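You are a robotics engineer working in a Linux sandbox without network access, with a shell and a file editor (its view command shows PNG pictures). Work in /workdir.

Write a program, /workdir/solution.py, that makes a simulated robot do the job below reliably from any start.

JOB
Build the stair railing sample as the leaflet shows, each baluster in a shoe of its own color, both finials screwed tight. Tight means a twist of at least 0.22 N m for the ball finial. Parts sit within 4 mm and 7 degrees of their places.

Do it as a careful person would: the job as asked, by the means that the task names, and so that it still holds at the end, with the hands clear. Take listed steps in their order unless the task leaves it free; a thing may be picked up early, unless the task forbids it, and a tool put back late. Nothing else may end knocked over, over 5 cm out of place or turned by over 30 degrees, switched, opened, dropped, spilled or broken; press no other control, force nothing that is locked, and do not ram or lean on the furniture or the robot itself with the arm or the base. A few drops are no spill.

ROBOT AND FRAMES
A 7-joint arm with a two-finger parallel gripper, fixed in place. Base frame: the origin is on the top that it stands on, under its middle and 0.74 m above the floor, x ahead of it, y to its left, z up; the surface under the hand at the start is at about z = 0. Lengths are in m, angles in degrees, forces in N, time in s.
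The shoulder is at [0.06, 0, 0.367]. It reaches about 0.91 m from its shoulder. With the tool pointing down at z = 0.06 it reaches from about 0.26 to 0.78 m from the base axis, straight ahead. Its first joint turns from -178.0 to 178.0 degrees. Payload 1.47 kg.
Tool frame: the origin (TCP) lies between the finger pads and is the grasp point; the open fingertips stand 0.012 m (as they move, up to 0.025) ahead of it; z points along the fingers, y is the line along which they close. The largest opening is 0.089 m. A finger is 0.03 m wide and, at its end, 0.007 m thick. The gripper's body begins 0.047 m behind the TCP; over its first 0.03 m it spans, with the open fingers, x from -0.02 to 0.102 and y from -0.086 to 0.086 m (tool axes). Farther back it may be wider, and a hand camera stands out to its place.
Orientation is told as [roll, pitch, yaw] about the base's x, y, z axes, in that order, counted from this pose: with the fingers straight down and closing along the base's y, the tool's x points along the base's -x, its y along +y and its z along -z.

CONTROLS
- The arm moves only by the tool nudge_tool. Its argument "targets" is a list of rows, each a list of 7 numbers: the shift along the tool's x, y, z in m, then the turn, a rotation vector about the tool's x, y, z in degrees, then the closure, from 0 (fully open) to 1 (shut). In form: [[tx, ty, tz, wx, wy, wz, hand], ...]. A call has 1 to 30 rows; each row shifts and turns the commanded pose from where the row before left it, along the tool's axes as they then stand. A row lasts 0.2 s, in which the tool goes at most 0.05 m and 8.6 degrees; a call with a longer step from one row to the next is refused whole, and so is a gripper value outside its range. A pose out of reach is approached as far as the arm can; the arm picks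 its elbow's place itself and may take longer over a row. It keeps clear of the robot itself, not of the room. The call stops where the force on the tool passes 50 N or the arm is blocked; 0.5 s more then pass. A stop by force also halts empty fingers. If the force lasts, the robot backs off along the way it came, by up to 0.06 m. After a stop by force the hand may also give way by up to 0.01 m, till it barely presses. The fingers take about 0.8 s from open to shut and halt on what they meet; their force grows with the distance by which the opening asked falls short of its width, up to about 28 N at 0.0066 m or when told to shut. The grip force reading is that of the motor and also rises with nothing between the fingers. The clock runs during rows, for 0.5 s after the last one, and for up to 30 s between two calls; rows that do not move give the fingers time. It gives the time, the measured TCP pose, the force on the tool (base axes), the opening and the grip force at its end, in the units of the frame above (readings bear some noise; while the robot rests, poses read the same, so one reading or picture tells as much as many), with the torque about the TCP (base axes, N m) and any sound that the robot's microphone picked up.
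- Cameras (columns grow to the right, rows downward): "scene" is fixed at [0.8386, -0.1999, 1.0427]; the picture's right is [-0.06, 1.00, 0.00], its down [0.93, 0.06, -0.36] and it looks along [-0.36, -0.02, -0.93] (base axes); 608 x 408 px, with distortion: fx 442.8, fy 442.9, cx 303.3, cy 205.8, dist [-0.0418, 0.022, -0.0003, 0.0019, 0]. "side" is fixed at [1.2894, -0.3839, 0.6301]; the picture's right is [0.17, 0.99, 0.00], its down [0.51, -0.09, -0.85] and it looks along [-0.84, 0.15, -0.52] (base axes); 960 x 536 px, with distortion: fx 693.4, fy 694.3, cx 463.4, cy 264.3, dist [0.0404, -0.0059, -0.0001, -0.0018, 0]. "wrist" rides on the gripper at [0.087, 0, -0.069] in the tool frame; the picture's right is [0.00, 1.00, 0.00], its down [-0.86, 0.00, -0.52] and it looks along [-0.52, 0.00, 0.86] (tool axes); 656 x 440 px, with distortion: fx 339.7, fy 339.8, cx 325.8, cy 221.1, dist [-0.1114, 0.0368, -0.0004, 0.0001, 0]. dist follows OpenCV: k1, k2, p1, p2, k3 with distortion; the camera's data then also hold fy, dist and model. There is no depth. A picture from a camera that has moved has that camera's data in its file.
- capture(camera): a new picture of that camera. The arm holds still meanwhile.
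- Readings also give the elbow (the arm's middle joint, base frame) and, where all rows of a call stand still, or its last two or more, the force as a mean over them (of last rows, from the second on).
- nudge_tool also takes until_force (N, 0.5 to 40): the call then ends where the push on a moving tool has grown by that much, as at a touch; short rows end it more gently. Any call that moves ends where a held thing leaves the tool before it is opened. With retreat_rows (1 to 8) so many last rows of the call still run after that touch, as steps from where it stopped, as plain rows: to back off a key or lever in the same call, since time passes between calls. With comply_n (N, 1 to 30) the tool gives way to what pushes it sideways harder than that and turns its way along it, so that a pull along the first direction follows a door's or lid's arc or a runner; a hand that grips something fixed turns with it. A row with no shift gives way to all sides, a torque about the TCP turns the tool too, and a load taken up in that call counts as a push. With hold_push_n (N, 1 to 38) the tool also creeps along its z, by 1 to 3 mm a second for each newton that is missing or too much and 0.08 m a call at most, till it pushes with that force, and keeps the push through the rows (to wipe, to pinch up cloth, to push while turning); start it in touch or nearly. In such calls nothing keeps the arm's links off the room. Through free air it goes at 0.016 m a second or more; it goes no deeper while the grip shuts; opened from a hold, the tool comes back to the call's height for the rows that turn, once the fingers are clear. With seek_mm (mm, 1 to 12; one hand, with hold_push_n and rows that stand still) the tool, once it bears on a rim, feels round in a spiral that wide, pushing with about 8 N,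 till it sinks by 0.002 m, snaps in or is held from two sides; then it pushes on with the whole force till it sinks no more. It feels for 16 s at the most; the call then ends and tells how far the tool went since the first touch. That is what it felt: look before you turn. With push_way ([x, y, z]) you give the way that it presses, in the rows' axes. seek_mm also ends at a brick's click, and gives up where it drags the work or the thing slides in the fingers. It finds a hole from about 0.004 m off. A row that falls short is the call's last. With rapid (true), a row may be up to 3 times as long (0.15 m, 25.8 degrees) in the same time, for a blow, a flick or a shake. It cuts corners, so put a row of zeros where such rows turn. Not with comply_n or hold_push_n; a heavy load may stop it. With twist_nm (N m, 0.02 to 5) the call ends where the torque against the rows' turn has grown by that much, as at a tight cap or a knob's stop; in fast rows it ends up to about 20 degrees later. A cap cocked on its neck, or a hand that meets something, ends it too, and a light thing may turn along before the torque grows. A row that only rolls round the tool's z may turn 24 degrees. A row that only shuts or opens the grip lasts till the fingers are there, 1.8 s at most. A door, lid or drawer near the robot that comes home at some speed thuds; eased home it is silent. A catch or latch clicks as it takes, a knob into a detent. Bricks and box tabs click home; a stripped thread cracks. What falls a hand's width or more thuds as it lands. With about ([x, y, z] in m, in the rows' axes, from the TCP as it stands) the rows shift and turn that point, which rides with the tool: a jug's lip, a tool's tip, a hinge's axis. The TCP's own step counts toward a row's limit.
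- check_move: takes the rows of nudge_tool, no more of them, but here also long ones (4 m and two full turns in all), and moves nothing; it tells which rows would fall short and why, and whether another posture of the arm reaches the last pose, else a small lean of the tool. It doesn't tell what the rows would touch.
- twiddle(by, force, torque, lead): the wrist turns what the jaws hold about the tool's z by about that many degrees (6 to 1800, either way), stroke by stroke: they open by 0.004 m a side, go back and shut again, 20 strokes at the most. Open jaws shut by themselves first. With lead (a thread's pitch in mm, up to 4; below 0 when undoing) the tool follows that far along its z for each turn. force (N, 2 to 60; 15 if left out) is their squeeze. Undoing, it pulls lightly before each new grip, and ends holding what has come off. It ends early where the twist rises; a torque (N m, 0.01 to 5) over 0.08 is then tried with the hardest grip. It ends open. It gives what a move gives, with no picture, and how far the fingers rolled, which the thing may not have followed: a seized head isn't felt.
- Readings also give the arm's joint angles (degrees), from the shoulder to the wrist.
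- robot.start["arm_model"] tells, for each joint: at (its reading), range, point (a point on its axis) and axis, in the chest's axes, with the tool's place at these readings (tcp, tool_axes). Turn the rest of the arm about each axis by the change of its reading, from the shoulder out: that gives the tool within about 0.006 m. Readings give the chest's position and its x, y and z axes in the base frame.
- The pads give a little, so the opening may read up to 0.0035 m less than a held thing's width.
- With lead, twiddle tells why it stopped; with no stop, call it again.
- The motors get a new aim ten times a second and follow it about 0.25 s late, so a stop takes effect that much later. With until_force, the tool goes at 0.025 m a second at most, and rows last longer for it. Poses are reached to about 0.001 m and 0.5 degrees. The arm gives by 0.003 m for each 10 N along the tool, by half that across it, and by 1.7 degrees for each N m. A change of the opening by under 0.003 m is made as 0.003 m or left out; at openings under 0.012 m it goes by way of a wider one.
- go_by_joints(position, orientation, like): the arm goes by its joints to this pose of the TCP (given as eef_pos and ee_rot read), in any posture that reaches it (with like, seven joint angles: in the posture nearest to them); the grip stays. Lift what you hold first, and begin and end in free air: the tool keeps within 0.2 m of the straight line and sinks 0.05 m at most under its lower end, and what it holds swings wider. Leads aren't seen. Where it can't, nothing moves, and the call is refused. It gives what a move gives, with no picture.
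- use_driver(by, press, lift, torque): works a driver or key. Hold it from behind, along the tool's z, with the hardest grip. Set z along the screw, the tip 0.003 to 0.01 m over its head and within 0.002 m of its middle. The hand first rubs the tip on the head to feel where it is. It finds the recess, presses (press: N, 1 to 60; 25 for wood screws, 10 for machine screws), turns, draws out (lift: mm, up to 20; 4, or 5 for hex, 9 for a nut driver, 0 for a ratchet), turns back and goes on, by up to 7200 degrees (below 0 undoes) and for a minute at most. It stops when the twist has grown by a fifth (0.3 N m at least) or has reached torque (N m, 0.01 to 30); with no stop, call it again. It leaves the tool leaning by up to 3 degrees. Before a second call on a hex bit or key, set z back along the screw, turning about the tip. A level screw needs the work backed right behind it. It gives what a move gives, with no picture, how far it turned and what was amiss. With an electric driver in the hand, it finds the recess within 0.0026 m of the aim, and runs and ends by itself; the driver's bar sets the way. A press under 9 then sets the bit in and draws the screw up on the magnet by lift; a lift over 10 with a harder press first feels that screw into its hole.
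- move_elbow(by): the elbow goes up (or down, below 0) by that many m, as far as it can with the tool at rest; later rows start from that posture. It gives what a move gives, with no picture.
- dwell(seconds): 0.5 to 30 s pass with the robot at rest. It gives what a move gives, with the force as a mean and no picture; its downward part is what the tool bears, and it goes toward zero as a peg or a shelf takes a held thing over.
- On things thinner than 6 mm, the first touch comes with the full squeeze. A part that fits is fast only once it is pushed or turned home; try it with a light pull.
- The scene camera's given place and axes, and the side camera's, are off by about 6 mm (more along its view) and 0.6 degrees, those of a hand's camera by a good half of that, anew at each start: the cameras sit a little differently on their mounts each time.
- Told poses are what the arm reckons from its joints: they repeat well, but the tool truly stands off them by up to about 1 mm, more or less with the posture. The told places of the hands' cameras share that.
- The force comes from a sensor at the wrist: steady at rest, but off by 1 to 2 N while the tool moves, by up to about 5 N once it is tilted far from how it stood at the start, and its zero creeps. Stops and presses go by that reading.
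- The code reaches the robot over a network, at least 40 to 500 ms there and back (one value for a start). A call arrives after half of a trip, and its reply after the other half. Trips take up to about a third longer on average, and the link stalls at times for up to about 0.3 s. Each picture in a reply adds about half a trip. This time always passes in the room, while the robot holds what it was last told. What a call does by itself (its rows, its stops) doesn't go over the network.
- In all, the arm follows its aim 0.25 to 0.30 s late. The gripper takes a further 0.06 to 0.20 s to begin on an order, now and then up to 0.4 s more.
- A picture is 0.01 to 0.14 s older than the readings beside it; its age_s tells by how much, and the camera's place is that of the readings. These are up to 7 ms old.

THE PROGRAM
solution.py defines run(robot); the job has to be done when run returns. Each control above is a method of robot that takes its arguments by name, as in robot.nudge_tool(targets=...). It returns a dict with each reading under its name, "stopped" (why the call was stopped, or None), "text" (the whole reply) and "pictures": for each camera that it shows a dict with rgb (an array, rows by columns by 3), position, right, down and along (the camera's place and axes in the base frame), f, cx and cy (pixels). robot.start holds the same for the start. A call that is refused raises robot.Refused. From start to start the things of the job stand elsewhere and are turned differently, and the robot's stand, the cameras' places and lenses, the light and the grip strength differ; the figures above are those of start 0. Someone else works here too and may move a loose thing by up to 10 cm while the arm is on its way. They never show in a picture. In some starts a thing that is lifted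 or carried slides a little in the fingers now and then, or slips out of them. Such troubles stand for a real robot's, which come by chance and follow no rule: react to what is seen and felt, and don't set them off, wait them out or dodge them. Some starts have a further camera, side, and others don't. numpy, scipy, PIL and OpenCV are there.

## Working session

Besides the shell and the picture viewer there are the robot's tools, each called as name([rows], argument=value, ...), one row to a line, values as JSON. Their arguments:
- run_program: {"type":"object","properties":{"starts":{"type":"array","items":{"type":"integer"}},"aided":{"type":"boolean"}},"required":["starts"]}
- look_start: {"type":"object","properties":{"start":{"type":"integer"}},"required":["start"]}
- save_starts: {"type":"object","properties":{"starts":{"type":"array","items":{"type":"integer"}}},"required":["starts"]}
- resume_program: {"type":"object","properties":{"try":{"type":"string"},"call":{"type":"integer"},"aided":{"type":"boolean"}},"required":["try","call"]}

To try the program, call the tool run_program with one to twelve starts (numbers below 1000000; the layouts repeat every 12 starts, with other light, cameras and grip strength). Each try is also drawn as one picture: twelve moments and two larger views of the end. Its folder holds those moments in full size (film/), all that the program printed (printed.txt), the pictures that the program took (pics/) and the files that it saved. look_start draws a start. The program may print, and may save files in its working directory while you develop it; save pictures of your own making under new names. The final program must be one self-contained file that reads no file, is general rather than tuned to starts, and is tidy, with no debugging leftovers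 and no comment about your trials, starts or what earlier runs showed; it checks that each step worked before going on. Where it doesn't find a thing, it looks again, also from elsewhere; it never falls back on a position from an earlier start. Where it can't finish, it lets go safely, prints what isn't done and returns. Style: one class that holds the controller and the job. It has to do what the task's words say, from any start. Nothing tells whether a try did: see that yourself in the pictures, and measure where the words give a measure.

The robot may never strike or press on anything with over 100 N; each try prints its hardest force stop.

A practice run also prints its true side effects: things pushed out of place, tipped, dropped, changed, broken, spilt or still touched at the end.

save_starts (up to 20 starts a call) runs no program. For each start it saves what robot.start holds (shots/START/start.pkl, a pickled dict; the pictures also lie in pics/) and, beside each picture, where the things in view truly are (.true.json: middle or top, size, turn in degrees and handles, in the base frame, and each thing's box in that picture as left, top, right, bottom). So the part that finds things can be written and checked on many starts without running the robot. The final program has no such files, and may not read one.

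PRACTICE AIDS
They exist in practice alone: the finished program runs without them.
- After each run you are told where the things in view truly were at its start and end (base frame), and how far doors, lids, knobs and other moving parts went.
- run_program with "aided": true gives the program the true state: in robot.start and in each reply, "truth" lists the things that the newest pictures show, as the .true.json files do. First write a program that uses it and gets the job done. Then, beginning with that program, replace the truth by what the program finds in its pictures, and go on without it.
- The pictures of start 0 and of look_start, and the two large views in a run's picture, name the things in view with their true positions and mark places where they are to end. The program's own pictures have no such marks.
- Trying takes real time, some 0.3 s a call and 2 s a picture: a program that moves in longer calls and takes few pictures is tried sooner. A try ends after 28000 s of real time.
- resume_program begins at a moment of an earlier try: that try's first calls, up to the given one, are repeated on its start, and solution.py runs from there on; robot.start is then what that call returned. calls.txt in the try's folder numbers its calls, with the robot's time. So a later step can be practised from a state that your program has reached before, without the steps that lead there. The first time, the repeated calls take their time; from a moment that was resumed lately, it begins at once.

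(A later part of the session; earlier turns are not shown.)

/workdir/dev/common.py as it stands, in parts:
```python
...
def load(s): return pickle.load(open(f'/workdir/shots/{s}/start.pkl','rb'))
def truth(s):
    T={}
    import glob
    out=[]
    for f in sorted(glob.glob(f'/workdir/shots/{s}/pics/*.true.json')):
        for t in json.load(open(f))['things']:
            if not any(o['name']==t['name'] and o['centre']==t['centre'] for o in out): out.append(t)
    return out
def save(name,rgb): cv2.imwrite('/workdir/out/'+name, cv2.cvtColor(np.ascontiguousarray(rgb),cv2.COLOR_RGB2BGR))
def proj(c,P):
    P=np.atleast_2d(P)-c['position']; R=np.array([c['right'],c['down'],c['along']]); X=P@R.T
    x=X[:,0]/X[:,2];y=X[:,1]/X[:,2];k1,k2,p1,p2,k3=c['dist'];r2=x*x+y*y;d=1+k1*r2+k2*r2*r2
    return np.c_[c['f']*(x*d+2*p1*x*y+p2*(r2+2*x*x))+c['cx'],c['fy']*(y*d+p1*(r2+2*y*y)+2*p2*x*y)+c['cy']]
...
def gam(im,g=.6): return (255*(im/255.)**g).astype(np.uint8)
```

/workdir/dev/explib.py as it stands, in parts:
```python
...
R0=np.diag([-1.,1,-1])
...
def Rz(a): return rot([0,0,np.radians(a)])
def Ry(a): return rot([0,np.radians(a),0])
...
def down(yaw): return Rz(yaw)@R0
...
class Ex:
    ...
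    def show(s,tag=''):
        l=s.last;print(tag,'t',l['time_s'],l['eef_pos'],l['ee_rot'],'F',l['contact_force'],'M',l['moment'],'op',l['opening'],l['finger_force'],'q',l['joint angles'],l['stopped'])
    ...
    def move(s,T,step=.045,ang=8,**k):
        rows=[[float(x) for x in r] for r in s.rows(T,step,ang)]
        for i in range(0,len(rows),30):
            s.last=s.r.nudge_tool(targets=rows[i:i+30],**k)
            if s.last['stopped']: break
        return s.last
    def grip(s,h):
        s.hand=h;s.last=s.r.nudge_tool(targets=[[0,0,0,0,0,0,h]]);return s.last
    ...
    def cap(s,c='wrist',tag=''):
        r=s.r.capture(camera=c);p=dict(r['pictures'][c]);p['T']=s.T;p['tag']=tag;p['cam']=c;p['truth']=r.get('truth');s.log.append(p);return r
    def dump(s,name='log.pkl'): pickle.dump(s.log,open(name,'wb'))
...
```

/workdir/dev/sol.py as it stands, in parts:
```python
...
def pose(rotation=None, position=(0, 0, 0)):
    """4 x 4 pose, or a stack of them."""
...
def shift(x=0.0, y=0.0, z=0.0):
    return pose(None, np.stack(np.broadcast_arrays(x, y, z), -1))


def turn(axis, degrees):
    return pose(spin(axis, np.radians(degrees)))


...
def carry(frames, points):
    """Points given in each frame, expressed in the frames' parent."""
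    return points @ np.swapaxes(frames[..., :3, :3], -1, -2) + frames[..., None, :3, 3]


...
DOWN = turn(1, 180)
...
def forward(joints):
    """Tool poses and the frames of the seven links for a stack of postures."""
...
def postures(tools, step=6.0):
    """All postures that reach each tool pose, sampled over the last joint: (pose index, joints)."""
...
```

```bash
cd /workdir; cat > solution.py <<'E'
import sys,os,time
sys.path.insert(0,'/workdir/dev')
from explib import *
import sol
def run(robot):
    e=Ex(robot)
    def go(T):
        i,Q=sol.postures(T[None]);ok=(sol.forward(Q)[1][3][:,2,3]>.55)&(Q[:,5]>.3);Q=Q[ok];q=Q[np.argmin(((Q-e.q)**2).sum(1))];e.go(T,q);e.show('go');print('   like',np.degrees(q).round(1).tolist())
    def mv(T,tag='',**k):
        e.move(T,**k);e.show(tag);print('   want', T[:3,3].round(4))
    def chk(T):
        C=e.T;w=Rot.from_matrix(C[:3,:3].T@T[:3,:3]).as_rotvec()
        r=robot.check_move(targets=[[float(x) for x in list(C[:3,:3].T@(T[:3,3]-C[:3,3]))+list(np.degrees(w))]+[e.hand]]);print('check',T[:3,3],r['text'])
    e.grip(1)
    c=np.array([.082,-.181,0]);u=Rz(49)@[1,0,0];v=Rz(49)@[0,1,0]
    p=c-u*.205
    T=pose(Rz(-131)@Ry(25)@R0,p-v*.04+[0,0,.3]);go(T)
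    T[2,3]=.06;mv(T)
    T[2,3]=.042;mv(T,until_force=4)
    T[:3,3]+=u*.035;mv(T,'tread',step=.003,until_force=14)
    T=e.T;T[:3,3]-=u*.015;mv(T)
    T[2,3]=.3;mv(T)
    r=np.array([-.1645,-.4535,0]);u=Rz(12)@[1,0,0];v=Rz(12)@[0,1,0]
    p=r-v*.054-u*.115
    T=pose(down(-78),p+[0,0,.25]);go(T)
    T[2,3]=.05;mv(T)
    T[2,3]=.028;mv(T,until_force=4)
    T[:3,3]+=u*.02;mv(T,'rest',step=.002,until_force=10)
    T[2,3]=.3;mv(T)
    e.cap('side')
    T=pose(down(-70),[.3,-.3,.33]);go(T)
    T=pose(down(0),[.35,.1,.3]);go(T)
    for p in ([.1,.2,.2],[.1,.2,.14],[.1,.2,.11],[.1,.2,.06],[.19,.2,.06]):
        chk(pose(down(-60),p))
    e.cap('side');e.dump()
E
```

```text
(no output)
```

run_program(starts=[10])

```text
start 10: the program crashed; ended at 29 s after 15 calls; force stops 0; side effects: none; picture: runs/006_start10/film.png
truly, at the start (base frame, m): black baluster shoe middle [0.296, -0.251, 0.01], turned -6.0 degrees; black twisted baluster middle [-0.139, -0.448, 0.018], turned 12.0 degrees; gold baluster shoe middle [0.375, -0.049, 0.01], turned -101.0 degrees; gold knuckle baluster middle [-0.19, -0.459, 0.018], turned 12.0 degrees; silver baluster shoe middle [0.288, 0.078, 0.01], turned -78.0 degrees; silver twisted baluster middle [-0.241, -0.47, 0.018], turned 12.0 degrees; copper baluster shoe middle [0.379, -0.14, 0.01], turned -27.0 degrees; copper knuckle baluster middle [-0.089, -0.437, 0.018], turned 12.0 degrees; oak handrail middle [0.163, -0.291, 0.014], turned 51.0 degrees; ball finial middle [0.182, 0.061, 0.018], turned -90.0 degrees; ball finial middle [0.367, 0.055, 0.018], turned -147.0 degrees; stair tread middle [0.082, -0.181, 0.098], turned 49.0 degrees
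truly, at the end (base frame, m): black baluster shoe middle [0.296, -0.251, 0.01], turned -6.0 degrees; black twisted baluster middle [-0.129, -0.442, 0.018], turned 15.0 degrees; gold baluster shoe middle [0.375, -0.049, 0.01], turned -101.0 degrees; gold knuckle baluster middle [-0.179, -0.455, 0.018], turned 15.0 degrees; silver baluster shoe middle [0.288, 0.078, 0.01], turned -78.0 degrees; silver twisted baluster middle [-0.23, -0.469, 0.018], turned 15.0 degrees; copper baluster shoe middle [0.379, -0.14, 0.01], turned -27.0 degrees; copper knuckle baluster middle [-0.079, -0.428, 0.018], turned 15.0 degrees; oak handrail middle [0.163, -0.291, 0.014], turned 51.0 degrees; ball finial middle [0.182, 0.061, 0.018], turned -90.0 degrees; ball finial middle [0.367, 0.055, 0.018], turned -147.0 degrees; stair tread middle [0.086, -0.177, 0.098], turned 49.0 degrees
01.4, 167.6] None
   want [-0.0251 -0.3672  0.3   ]
go t 15.3 [-0.2664, -0.5297, 0.2489] [0.1, -0.1, -78.0] F [0.2, -0.2, 0.1] M [0.03, 0.04, -0.01] op 0.0 16.5 q [-90.6, 41.7, -43.9, 82.2, 29.9, 68.2, 119.6] None
   like [-90.9, 41.4, -43.3, 82.0, 29.2, 68.1, 120.0]
 t 17.1 [-0.2657, -0.5304, 0.0507] [0.0, 0.0, -78.0] F [-0.2, 0.0, -0.1] M [-0.01, -0.03, 0.01] op 0.0 16.3 q [-95.0, 59.5, -34.9, 84.7, 40.8, 48.9, 114.0] None
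   want [-0.2658 -0.5302  0.05  ]
 t 18.8 [-0.2657, -0.5298, 0.028] [0.0, 0.0, -78.1] F [-0.2, 0.1, 0.5] M [-0.02, -0.03, 0.0] op 0.0 16.5 q [-95.8, 62.2, -33.7, 83.6, 41.9, 47.2, 113.6] None
   want [-0.2658 -0.5302  0.028 ]
rest t 21.5 [-0.2483, -0.5273, 0.0299] [-0.4, -0.1, -78.1] F [-3.3, -2.2, 1.5] M [-0.04, 0.1, 0.02] op 0.0 16.3 q [-93.2, 60.1, -33.8, 87.7, 42.5, 45.2, 113.7] None
   want [-0.2462 -0.5261  0.028 ]
 t 24.4 [-0.2452, -0.5262, 0.2978] [0.5, 0.1, -77.8] F [0.1, -0.2, 0.2] M [0.02, 0.02, 0.0] op 0.0 16.2 q [-87.4, 36.7, -46.1, 81.7, 26.9, 73.3, 122.2] None
   want [-0.2462 -0.5261  0.3   ]
go t 28.6 [0.3001, -0.3006, 0.3304] [0.2, 0.0, -70.2] F [-0.3, 0.0, 0.0] M [0.0, -0.05, 0.0] op 0.0 16.5 q [-123.7, -38.4, 60.3, 131.0, 34.4, 73.6, 169.5] None
   like [-125.3, -40.3, 61.2, 131.0, 36.0, 74.7, 168.0]
Traceback (most recent call last):
  File "solution.py", line 32, in run
    T=pose(down(0),[.35,.1,.3]);go(T)
                                ~~^^^
  File "solution.py", line 8, in go
    i,Q=sol.postures(T[None]);ok=(sol.forward(Q)[1][3][:,2,3]>.55)&(Q[:,5]>.3);Q=Q[ok];q=Q[np.argmin(((Q-e.q)**2).sum(1))];e.go(T,q);e.show('go');print('   like',np.degrees(q).round(1).tolist())
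                                                                                                                           ~~~~^^^^^
  File "/workdir/dev/explib.py", line 60, in go
    s.last=s.r.go_by_joints(position=[float(x) for x in T[:3,3]],orientation=[float(x) for x in e],**k);return s.last
           ~~~~~~~~~~~~~~~~^^^^^^^^^^^^^^^^^^^^^^^^^^^^^^^^^^^^^^^^^^^^^^^^^^^^^^^^^^^^^^^^^^^^^^^^^^^^
Refused: it found no way there; nothing moved
```

```bash
cd /workdir; cat $(ls -d runs/* | tail -1)/printed.txt | cut -c1-260 | head -22
```

```text
go t 4.6 [-0.0218, -0.3621, 0.3006] [-0.2, 25.0, -131.1] F [0.2, 0.2, 0.1] M [-0.04, 0.03, -0.01] op 0.0 16.2 q [-30.4, 44.8, -96.8, 114.8, 40.7, 101.6, 168.3] None
   like [-30.5, 45.0, -96.8, 114.9, 40.9, 101.6, 168.0]
 t 6.6 [-0.0223, -0.3617, 0.0593] [0.0, 25.1, -131.1] F [0.4, -0.1, 0.2] M [0.0, 0.07, 0.02] op 0.0 15.7 q [-46.0, 60.7, -65.2, 122.0, 63.7, 78.4, 158.9] None
   want [-0.0223 -0.362   0.06  ]
 t 8.0 [-0.0228, -0.3627, 0.0419] [0.0, 24.9, -131.0] F [0.0, 0.0, -0.1] M [0.0, 0.0, -0.01] op 0.0 16.3 q [-47.3, 62.3, -62.9, 121.2, 65.5, 77.0, 158.3] None
   want [-0.0223 -0.362   0.042 ]
tread t 10.3 [-0.0153, -0.3559, 0.0433] [0.1, 24.5, -130.8] F [0.3, -0.5, 0.5] M [0.04, 0.02, 0.03] op 0.0 16.2 q [-45.2, 61.3, -63.2, 123.5, 66.0, 75.9, 158.1] stopped in row 8: the force on the tool changed by as much as was asked; the commanded pose now lie
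   want [ 0.0007 -0.3355  0.042 ]
 t 11.2 [-0.026, -0.3668, 0.0416] [0.4, 25.2, -130.7] F [0.4, 0.1, 0.1] M [-0.03, 0.07, 0.02] op 0.0 16.2 q [-48.7, 62.5, -62.4, 119.9, 65.1, 77.3, 158.2] None
   want [-0.0251 -0.3672  0.0433]
 t 13.2 [-0.0241, -0.3665, 0.3] [0.2, 24.0, -130.9] F [0.4, -0.4, 0.3] M [0.04, 0.06, 0.02] op 0.0 16.1 q [-30.6, 45.8, -97.1, 114.7, 41.8, 101.4, 167.6] None
   want [-0.0251 -0.3672  0.3   ]
go t 15.3 [-0.2664, -0.5297, 0.2489] [0.1, -0.1, -78.0] F [0.2, -0.2, 0.1] M [0.03, 0.04, -0.01] op 0.0 16.5 q [-90.6, 41.7, -43.9, 82.2, 29.9, 68.2, 119.6] None
   like [-90.9, 41.4, -43.3, 82.0, 29.2, 68.1, 120.0]
 t 17.1 [-0.2657, -0.5304, 0.0507] [0.0, 0.0, -78.0] F [-0.2, 0.0, -0.1] M [-0.01, -0.03, 0.01] op 0.0 16.3 q [-95.0, 59.5, -34.9, 84.7, 40.8, 48.9, 114.0] None
   want [-0.2658 -0.5302  0.05  ]
 t 18.8 [-0.2657, -0.5298, 0.028] [0.0, 0.0, -78.1] F [-0.2, 0.1, 0.5] M [-0.02, -0.03, 0.0] op 0.0 16.5 q [-95.8, 62.2, -33.7, 83.6, 41.9, 47.2, 113.6] None
   want [-0.2658 -0.5302  0.028 ]
rest t 21.5 [-0.2483, -0.5273, 0.0299] [-0.4, -0.1, -78.1] F [-3.3, -2.2, 1.5] M [-0.04, 0.1, 0.02] op 0.0 16.3 q [-93.2, 60.1, -33.8, 87.7, 42.5, 45.2, 113.7] None
   want [-0.2462 -0.5261  0.028 ]
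 t 24.4 [-0.2452, -0.5262, 0.2978] [0.5, 0.1, -77.8] F [0.1, -0.2, 0.2] M [0.02, 0.02, 0.0] op 0.0 16.2 q [-87.4, 36.7, -46.1, 81.7, 26.9, 73.3, 122.2] None
   want [-0.2462 -0.5261  0.3   ]
```

```bash
cd /workdir/dev; grep -o "stopped in row.*" ../runs/006_start10/printed.txt; cat > t2.py <<'E'
from common import *
from sol import *
BALLS=[(1,0,0,0,.07),(1,0,.06,0,.065),(1,0,.05,.08,.065),(1,0,.015,.14,.06),(1,0,0,.19,.055),
(2,.02,0,.25,.06),(2,.0525,0,.293,.065),
(3,0,-.055,0,.055),(3,-.04,-.045,.05,.055),(3,-.07,-.015,.1,.055),(3,-.0775,0,.15,.05),
(4,0,0,-.14,.048),(4,0,.025,-.095,.048),(4,0,.045,-.05,.045),(4,0,.04,0,.05),
(5,0,-.005,0,.055),(5,-.04,0,0,.055),(5,-.076,0,-.005,.05),(5,-.076,0,.045,.048)]
ims=[]
for s,cam in ((1,'scene'),(5,'scene'),(6,'scene'),(9,'scene'),(10,'scene'),(8,'side')):
    d=load(s);c=d['pictures'][cam];T,L=forward(np.radians(d['joint angles']));im=c['rgb'].copy()
    for l,x,y,z,r in BALLS:
        p=carry(L[l],np.array([[x,y,z]]));uv=proj(c,p)[0];D=(p[0]-c['position'])@c['along']
        cv2.circle(im,(int(uv[0]),int(uv[1])),int(c['f']*r/D),[(0,0,0),(255,0,0),(0,160,0),(0,0,255),(255,0,255),(0,200,200)][l],1)
    ims.append(cv2.resize(im[:,160:] if cam=='side' else im,(608,408)))
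save('a.png',np.vstack([np.hstack(ims[:3]),np.hstack(ims[3:])]))
L=pickle.load(open('../runs/003_start10/log.pkl','rb'));D={l['tag']:l for l in L}
save('b.png',np.hstack([gam(D[t]['rgb'],.6)[200:,128:528] for t in ('closed','op 0.85','op 0.66','op 0.45')]))
E
python3 t2.py
```

```text
stopped in row 8: the force on the tool changed by as much as was asked; the commanded pose now lies on the row's line, as far along as the tool got
```

View /workdir/out/a.png

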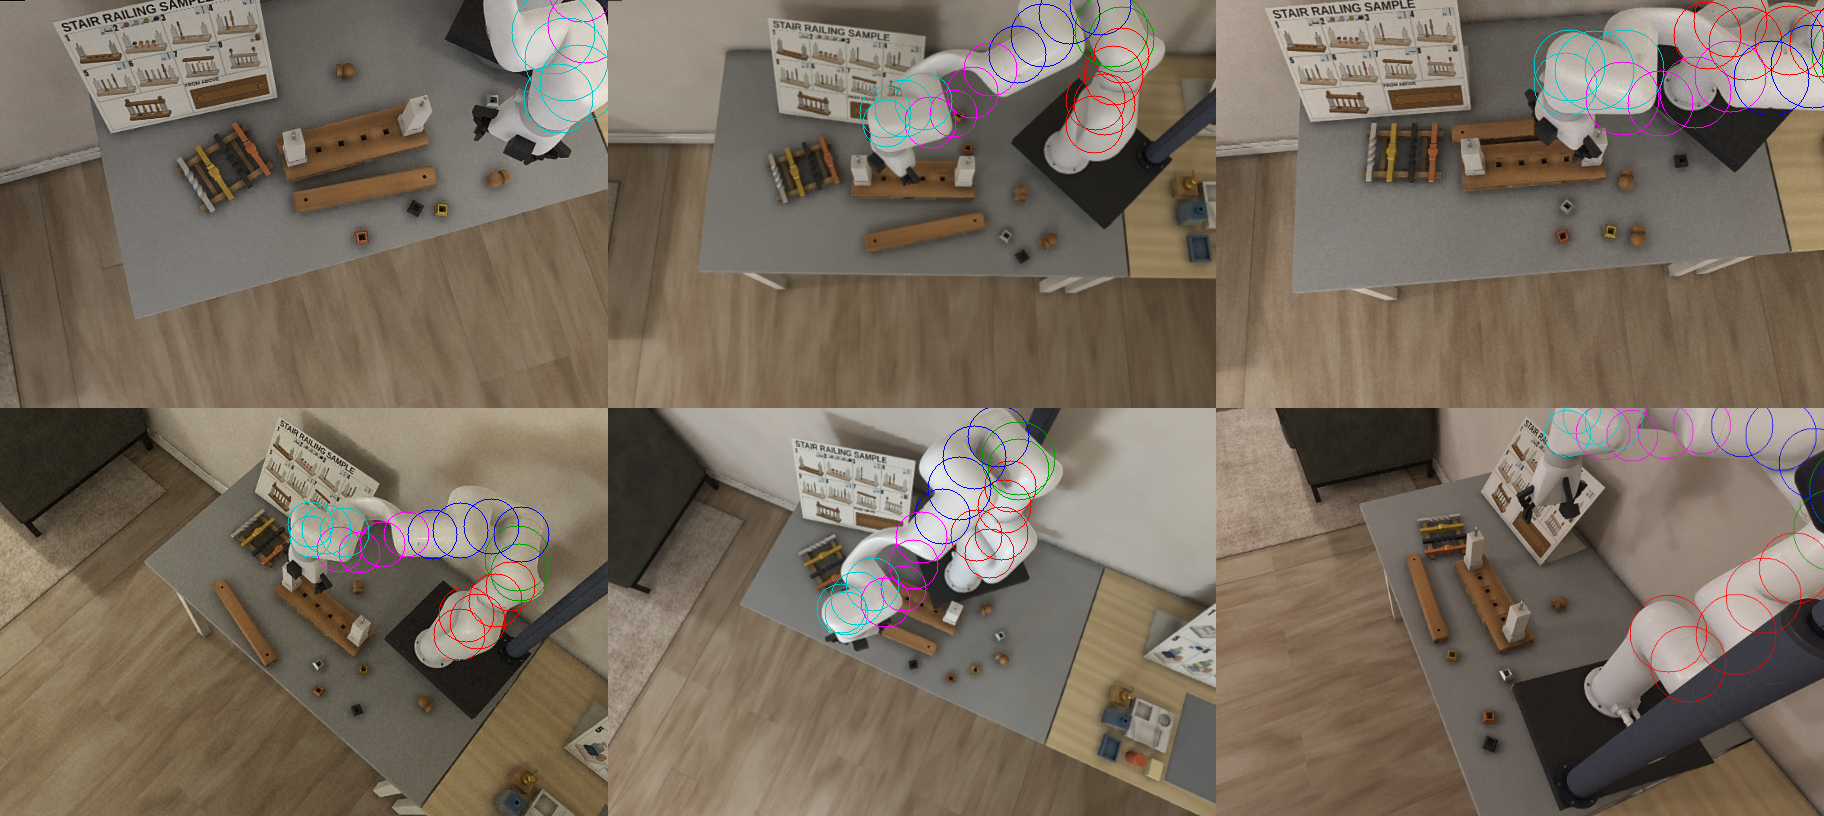

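View /workdir/out/b.png

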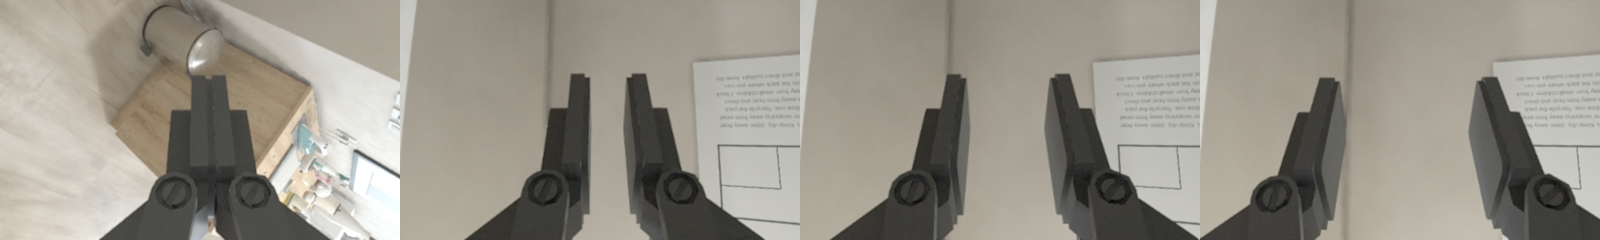

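save_starts(starts=[12,13,14,15,16,17,18,19,20,21,22,23,24,25,26,27,28,29,30,31])

```text
shots/12: start.pkl, pics/000_scene.true.json, pics/000_wrist.true.json, pics/000_side.true.json
shots/13: start.pkl, pics/000_scene.true.json, pics/000_wrist.true.json, pics/000_side.true.json
shots/14: start.pkl, pics/000_scene.true.json, pics/000_wrist.true.json, pics/000_side.true.json
shots/15: start.pkl, pics/000_scene.true.json, pics/000_wrist.true.json, pics/000_side.true.json
shots/16: start.pkl, pics/000_scene.true.json, pics/000_wrist.true.json, pics/000_side.true.json
shots/17: start.pkl, pics/000_scene.true.json, pics/000_wrist.true.json, pics/000_side.true.json
shots/18: start.pkl, pics/000_scene.true.json, pics/000_wrist.true.json, pics/000_side.true.json
shots/19: start.pkl, pics/000_scene.true.json, pics/000_wrist.true.json, pics/000_side.true.json
shots/20: start.pkl, pics/000_scene.true.json, pics/000_wrist.true.json, pics/000_side.true.json
shots/21: start.pkl, pics/000_scene.true.json, pics/000_wrist.true.json, pics/000_side.true.json
shots/22: start.pkl, pics/000_scene.true.json, pics/000_wrist.true.json, pics/000_side.true.json
shots/23: start.pkl, pics/000_scene.true.json, pics/000_wrist.true.json, pics/000_side.true.json
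shots/24: start.pkl, pics/000_scene.true.json, pics/000_wrist.true.json, pics/000_side.true.json
shots/25: start.pkl, pics/000_scene.true.json, pics/000_wrist.true.json, pics/000_side.true.json
shots/26: start.pkl, pics/000_scene.true.json, pics/000_wrist.true.json, pics/000_side.true.json
shots/27: start.pkl, pics/000_scene.true.json, pics/000_wrist.true.json, pics/000_side.true.json
shots/28: start.pkl, pics/000_scene.true.json, pics/000_wrist.true.json, pics/000_side.true.json
shots/29: start.pkl, pics/000_scene.true.json, pics/000_wrist.true.json, pics/000_side.true.json
shots/30: start.pkl, pics/000_scene.true.json, pics/000_wrist.true.json, pics/000_side.true.json
shots/31: start.pkl, pics/000_scene.true.json, pics/000_wrist.true.json, pics/000_side.true.json
```

save_starts(starts=[32,33,34,35,36,37,38,39,40,41,42,43,44,45,46,47])

```text
shots/32: start.pkl, pics/000_scene.true.json, pics/000_wrist.true.json, pics/000_side.true.json
shots/33: start.pkl, pics/000_scene.true.json, pics/000_wrist.true.json, pics/000_side.true.json
shots/34: start.pkl, pics/000_scene.true.json, pics/000_wrist.true.json, pics/000_side.true.json
shots/35: start.pkl, pics/000_scene.true.json, pics/000_wrist.true.json, pics/000_side.true.json
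shots/36: start.pkl, pics/000_scene.true.json, pics/000_wrist.true.json, pics/000_side.true.json
shots/37: start.pkl, pics/000_scene.true.json, pics/000_wrist.true.json, pics/000_side.true.json
shots/38: start.pkl, pics/000_scene.true.json, pics/000_wrist.true.json, pics/000_side.true.json
shots/39: start.pkl, pics/000_scene.true.json, pics/000_wrist.true.json, pics/000_side.true.json
shots/40: start.pkl, pics/000_scene.true.json, pics/000_wrist.true.json, pics/000_side.true.json
shots/41: start.pkl, pics/000_scene.true.json, pics/000_wrist.true.json, pics/000_side.true.json
shots/42: start.pkl, pics/000_scene.true.json, pics/000_wrist.true.json, pics/000_side.true.json
shots/43: start.pkl, pics/000_scene.true.json, pics/000_wrist.true.json, pics/000_side.true.json
shots/44: start.pkl, pics/000_scene.true.json, pics/000_wrist.true.json, pics/000_side.true.json
shots/45: start.pkl, pics/000_scene.true.json, pics/000_wrist.true.json, pics/000_side.true.json
shots/46: start.pkl, pics/000_scene.true.json, pics/000_wrist.true.json, pics/000_side.true.json
shots/47: start.pkl, pics/000_scene.true.json, pics/000_wrist.true.json, pics/000_side.true.json
```

```bash
cd /workdir/dev; cat > t3.py <<'E'
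from common import *
from sol import *
for s in list(range(0,48,5)):
    d=load(s);c=d['pictures']['wrist'];T=pose(Rotation.from_euler('xyz',d['ee_rot'],degrees=True).as_matrix(),d['eef_pos'])@DOWN
    C=inv(T)@pose(np.array([c['right'],c['down'],c['along']]).T,c['position'])
    print(s,list(d['pictures']),d['eef_pos'],C[:3,3].round(4),C[:3,2].round(4),C[:3,0].round(4),c['f'],c['cx'],c['cy'],c['dist'][:2])
for s in (0,12,24,36): print([(t['centre'][:2],t['yaw']) for t in truth(s)][:3], load(s)['pictures']['scene']['position'])
print(sum('side' in load(s)['pictures'] for s in range(48)))
ims=[cv2.resize(load(s)['pictures']['scene']['rgb'],(304,204),interpolation=cv2.INTER_AREA) for s in range(12,48)]
save('a.png',np.vstack([np.hstack(ims[i:i+6]) for i in range(0,36,6)]))
E
python3 t3.py
```

```text
0 ['scene', 'wrist', 'side'] [0.4512, -0.1035, 0.3713] [ 0.0866 -0.0009 -0.0688] [-5.157e-01  3.000e-04  8.569e-01] [1.e-03 1.e+00 3.e-04] 339.7 325.8 221.1 [-0.1114  0.0368]
5 ['scene', 'wrist', 'side'] [0.4754, -0.2428, 0.2959] [ 0.0863 -0.0008 -0.0689] [-5.143e-01 -4.000e-04  8.577e-01] [-4.e-04  1.e+00  1.e-04] 339.7 325.8 221.1 [-0.1114  0.0368]
10 ['scene', 'wrist', 'side'] [0.1946, -0.3647, 0.2882] [ 0.0863 -0.0006 -0.0685] [-0.5182 -0.0011  0.8553] [-7.e-04  1.e+00  8.e-04] 339.7 325.8 221.1 [-0.1114  0.0368]
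15 ['scene', 'wrist', 'side'] [0.332, 0.3062, 0.2758] [ 0.0865 -0.0006 -0.0689] [-0.5181 -0.0023  0.8554] [-0.001  1.     0.002] 339.7 325.8 221.1 [-0.1114  0.0368]
20 ['scene', 'wrist', 'side'] [0.4536, 0.0929, 0.3284] [ 0.0864 -0.0004 -0.069 ] [-5.176e-01  1.000e-04  8.556e-01] [6.e-04 1.e+00 2.e-04] 339.7 325.8 221.1 [-0.1114  0.0368]
25 ['scene', 'wrist', 'side'] [0.3348, -0.3725, 0.3327] [ 0.0864 -0.0009 -0.069 ] [-0.517   0.0011  0.856 ] [ 1.5e-03  1.0e+00 -4.0e-04] 339.7 325.8 221.1 [-0.1114  0.0368]
30 ['scene', 'wrist', 'side'] [0.2863, 0.2374, 0.3112] [ 0.0867 -0.0008 -0.0688] [-0.5179  0.0009  0.8555] [-0.      1.     -0.0011] 339.7 325.8 221.1 [-0.1114  0.0368]
35 ['scene', 'wrist', 'side'] [0.1016, 0.4312, 0.3733] [ 0.0864 -0.0009 -0.0688] [-5.189e-01  5.000e-04  8.548e-01] [ 3.e-04  1.e+00 -4.e-04] 339.7 325.8 221.1 [-0.1114  0.0368]
40 ['scene', 'wrist', 'side'] [0.3345, -0.2765, 0.3402] [ 0.0866 -0.0007 -0.0692] [-5.160e-01 -2.000e-04  8.566e-01] [-1.1e-03  1.0e+00 -5.0e-04] 339.7 325.8 221.1 [-0.1114  0.0368]
45 ['scene', 'wrist', 'side'] [0.0811, -0.352, 0.3209] [ 0.0865 -0.0009 -0.0688] [-0.5168  0.0013  0.8562] [-7.0e-04  1.0e+00 -1.9e-03] 339.7 325.8 221.1 [-0.1114  0.0368]
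[([0.394, 0.029], -143.0), ([0.573, -0.509], 144.0), ([0.244, -0.059], 163.0)] [ 0.8386 -0.1999  1.0427]
[([0.394, 0.029], -143.0), ([0.573, -0.509], 144.0), ([0.244, -0.059], 163.0)] [ 0.6982 -0.1869  1.0861]
[([0.394, 0.029], -143.0), ([0.573, -0.509], 144.0), ([0.244, -0.059], 163.0)] [ 0.7719 -0.2291  1.0684]
[([0.394, 0.029], -143.0), ([0.573, -0.509], 144.0), ([0.244, -0.059], 163.0)] [ 0.8789 -0.1669  1.3987]
48
```

View /workdir/out/a.png

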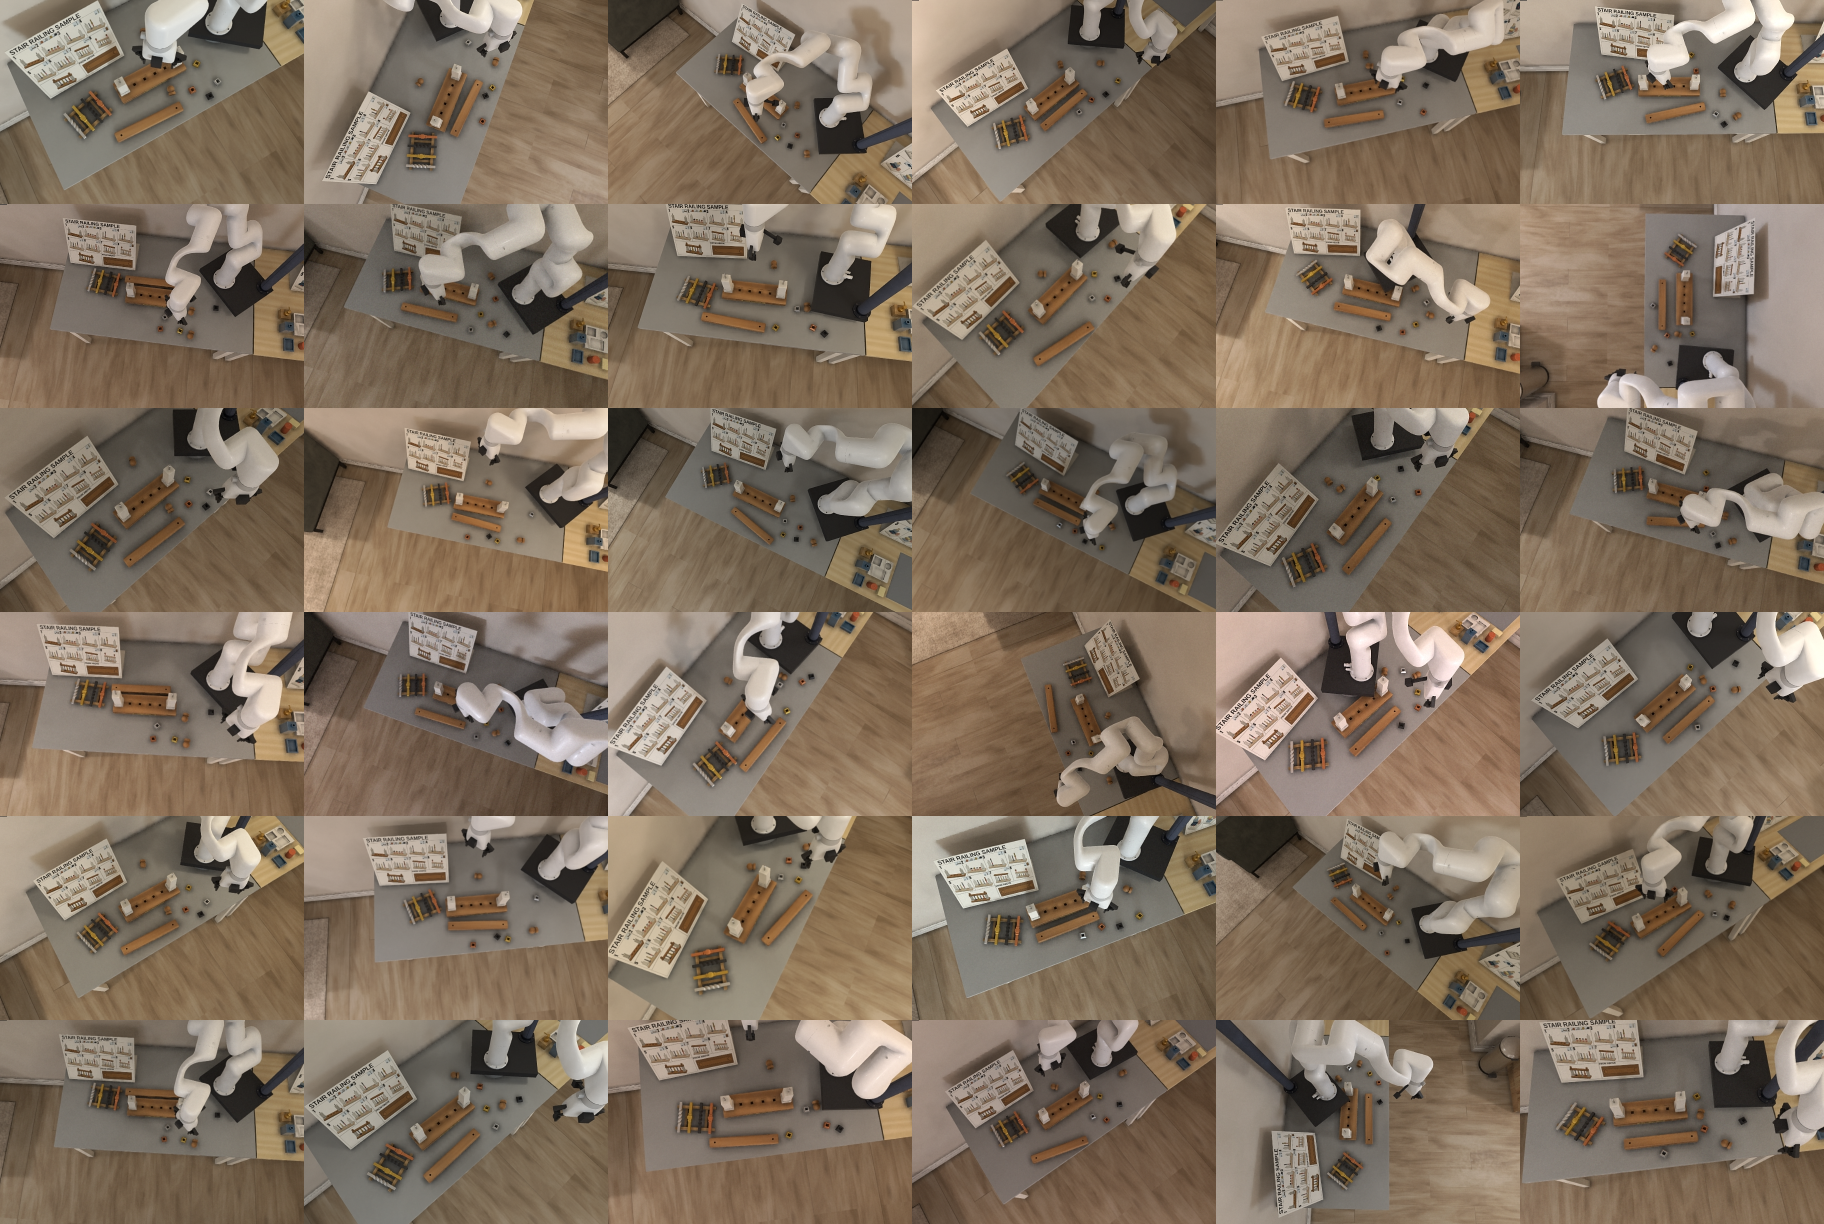

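```bash
cd /workdir/dev; cat > t4.py <<'E'
from common import *
from sol import *
def tints(rgb):
    im=np.log(cv2.GaussianBlur(rgb.astype(np.float32),(0,0),.7)+6)
    f=np.dstack([im[...,0]-im[...,1],im[...,1]-im[...,2],im.mean(2)])
    s=cv2.blur(f,(9,9))[::4,::4].reshape(-1,3);s=s[s[:,2]>np.median(s[:,2])-.45];w=s[:,0]+s[:,1]
    g=np.median(s[w<np.percentile(w,20)],0)
    return f-g,g
S={}
for s in range(48):
    d=load(s);c=d['pictures']['wrist'];f,g=tints(c['rgb'])
    for t in truth(s):
        T=shift(*t['centre'][:2])@turn(2,t['yaw']);n=t['name']
        if 'shoe' in n: P=[[.0115*np.cos(a),.0115*np.sin(a),.017] for a in np.arange(4)*np.pi/2]
        elif 'baluster' in n and 'rest' not in n: P=[[0,y,.022] for y in (-.06,-.03,0,.03,.06)]
        elif 'finial' in n: P=[[0,0,.02]]
        elif 'hand' in n: P=[[x,0,.028] for x in(-.1,0,.1)]
        elif 'tread' in n: P=[[x,y,.03] for x in(-.05,0,.05) for y in (-.035,.035)]
        else: continue
        L=[(n,P)]
        if 'tread' in n: L+=[('post',[[x,0,.13] for x in (-.142,.142)]),('floor',[[x,-.4,0] for x in (-.3,0,.3)]),('table',[[x,-.25,0] for x in (-.3,-.1,.1,.3)])]
        for n,P in L:
            W=carry(T,np.array(P,float));uv=proj(c,W);z=(W-c['position'])@c['along']
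            for (u,v),zz,w in zip(uv,z,W):
                if 5<u<650 and 5<v<270 and zz/np.linalg.norm(w-c['position'])>.6: S.setdefault(n,[]).append(f[int(round(v)),int(round(u))])
np.set_printoptions(precision=2,suppress=True,linewidth=200)
for n,v in S.items(): v=np.array(v);print('%-26s'%n,len(v),*[np.percentile(v[:,k],[5,25,50,75,95]) for k in range(3)])
E
python3 t4.py
```

```text
black baluster shoe        79 [-0.02  0.    0.01  0.03  0.06] [-0.06 -0.02 -0.01  0.01  0.05] [-1.72 -1.31 -1.02 -0.8  -0.23]
black twisted baluster     67 [0.   0.02 0.03 0.06 0.09] [-0.02 -0.    0.02  0.05  0.1 ] [-1.48 -1.17 -0.98 -0.79  0.2 ]
gold knuckle baluster      50 [0.15 0.16 0.18 0.2  0.26] [0.6  0.69 0.73 0.81 1.07] [-0.81 -0.39 -0.15 -0.06  0.11]
silver twisted baluster    18 [-0.01 -0.    0.02  0.03  0.12] [-0.03 -0.02  0.01  0.03  0.1 ] [-0.33  0.01  0.12  0.25  0.37]
copper baluster shoe       96 [0.08 0.34 0.43 0.49 0.63] [0.03 0.26 0.36 0.45 0.67] [-1.28 -0.69 -0.47 -0.29 -0.09]
copper knuckle baluster    88 [0.01 0.06 0.4  0.44 0.48] [0.01 0.06 0.37 0.4  0.46] [-0.45 -0.26 -0.16  0.1   0.32]
oak handrail               95 [0.24 0.27 0.28 0.29 0.3 ] [0.29 0.34 0.36 0.38 0.39] [-0.34 -0.26 -0.21 -0.17 -0.09]
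ball finial                27 [0.28 0.3  0.32 0.33 0.35] [0.36 0.38 0.39 0.43 0.46] [-0.85 -0.57 -0.47 -0.38 -0.2 ]
stair tread                170 [0.26 0.28 0.29 0.31 0.33] [0.3  0.36 0.38 0.4  0.43] [-0.57 -0.48 -0.32 -0.23 -0.17]
post                       29 [0.02 0.02 0.03 0.06 0.08] [0.03 0.05 0.06 0.08 0.1 ] [-0.24 -0.08  0.11  0.23  0.29]
floor                      33 [0.05 0.08 0.11 0.13 0.15] [0.06 0.1  0.13 0.16 0.18] [-0.2  -0.14 -0.04  0.09  0.2 ]
table                      70 [-0.01 -0.    0.    0.    0.01] [-0.01 -0.    0.    0.01  0.02] [-0.08 -0.    0.02  0.03  0.08]
gold baluster shoe         91 [0.   0.09 0.18 0.21 0.29] [-0.    0.24  0.63  0.76  1.11] [-1.37 -0.61 -0.39 -0.22  0.04]
silver baluster shoe       90 [-0.02 -0.    0.01  0.02  0.04] [-0.05 -0.01  0.01  0.02  0.04] [-0.54 -0.24 -0.08  0.08  0.25]
```

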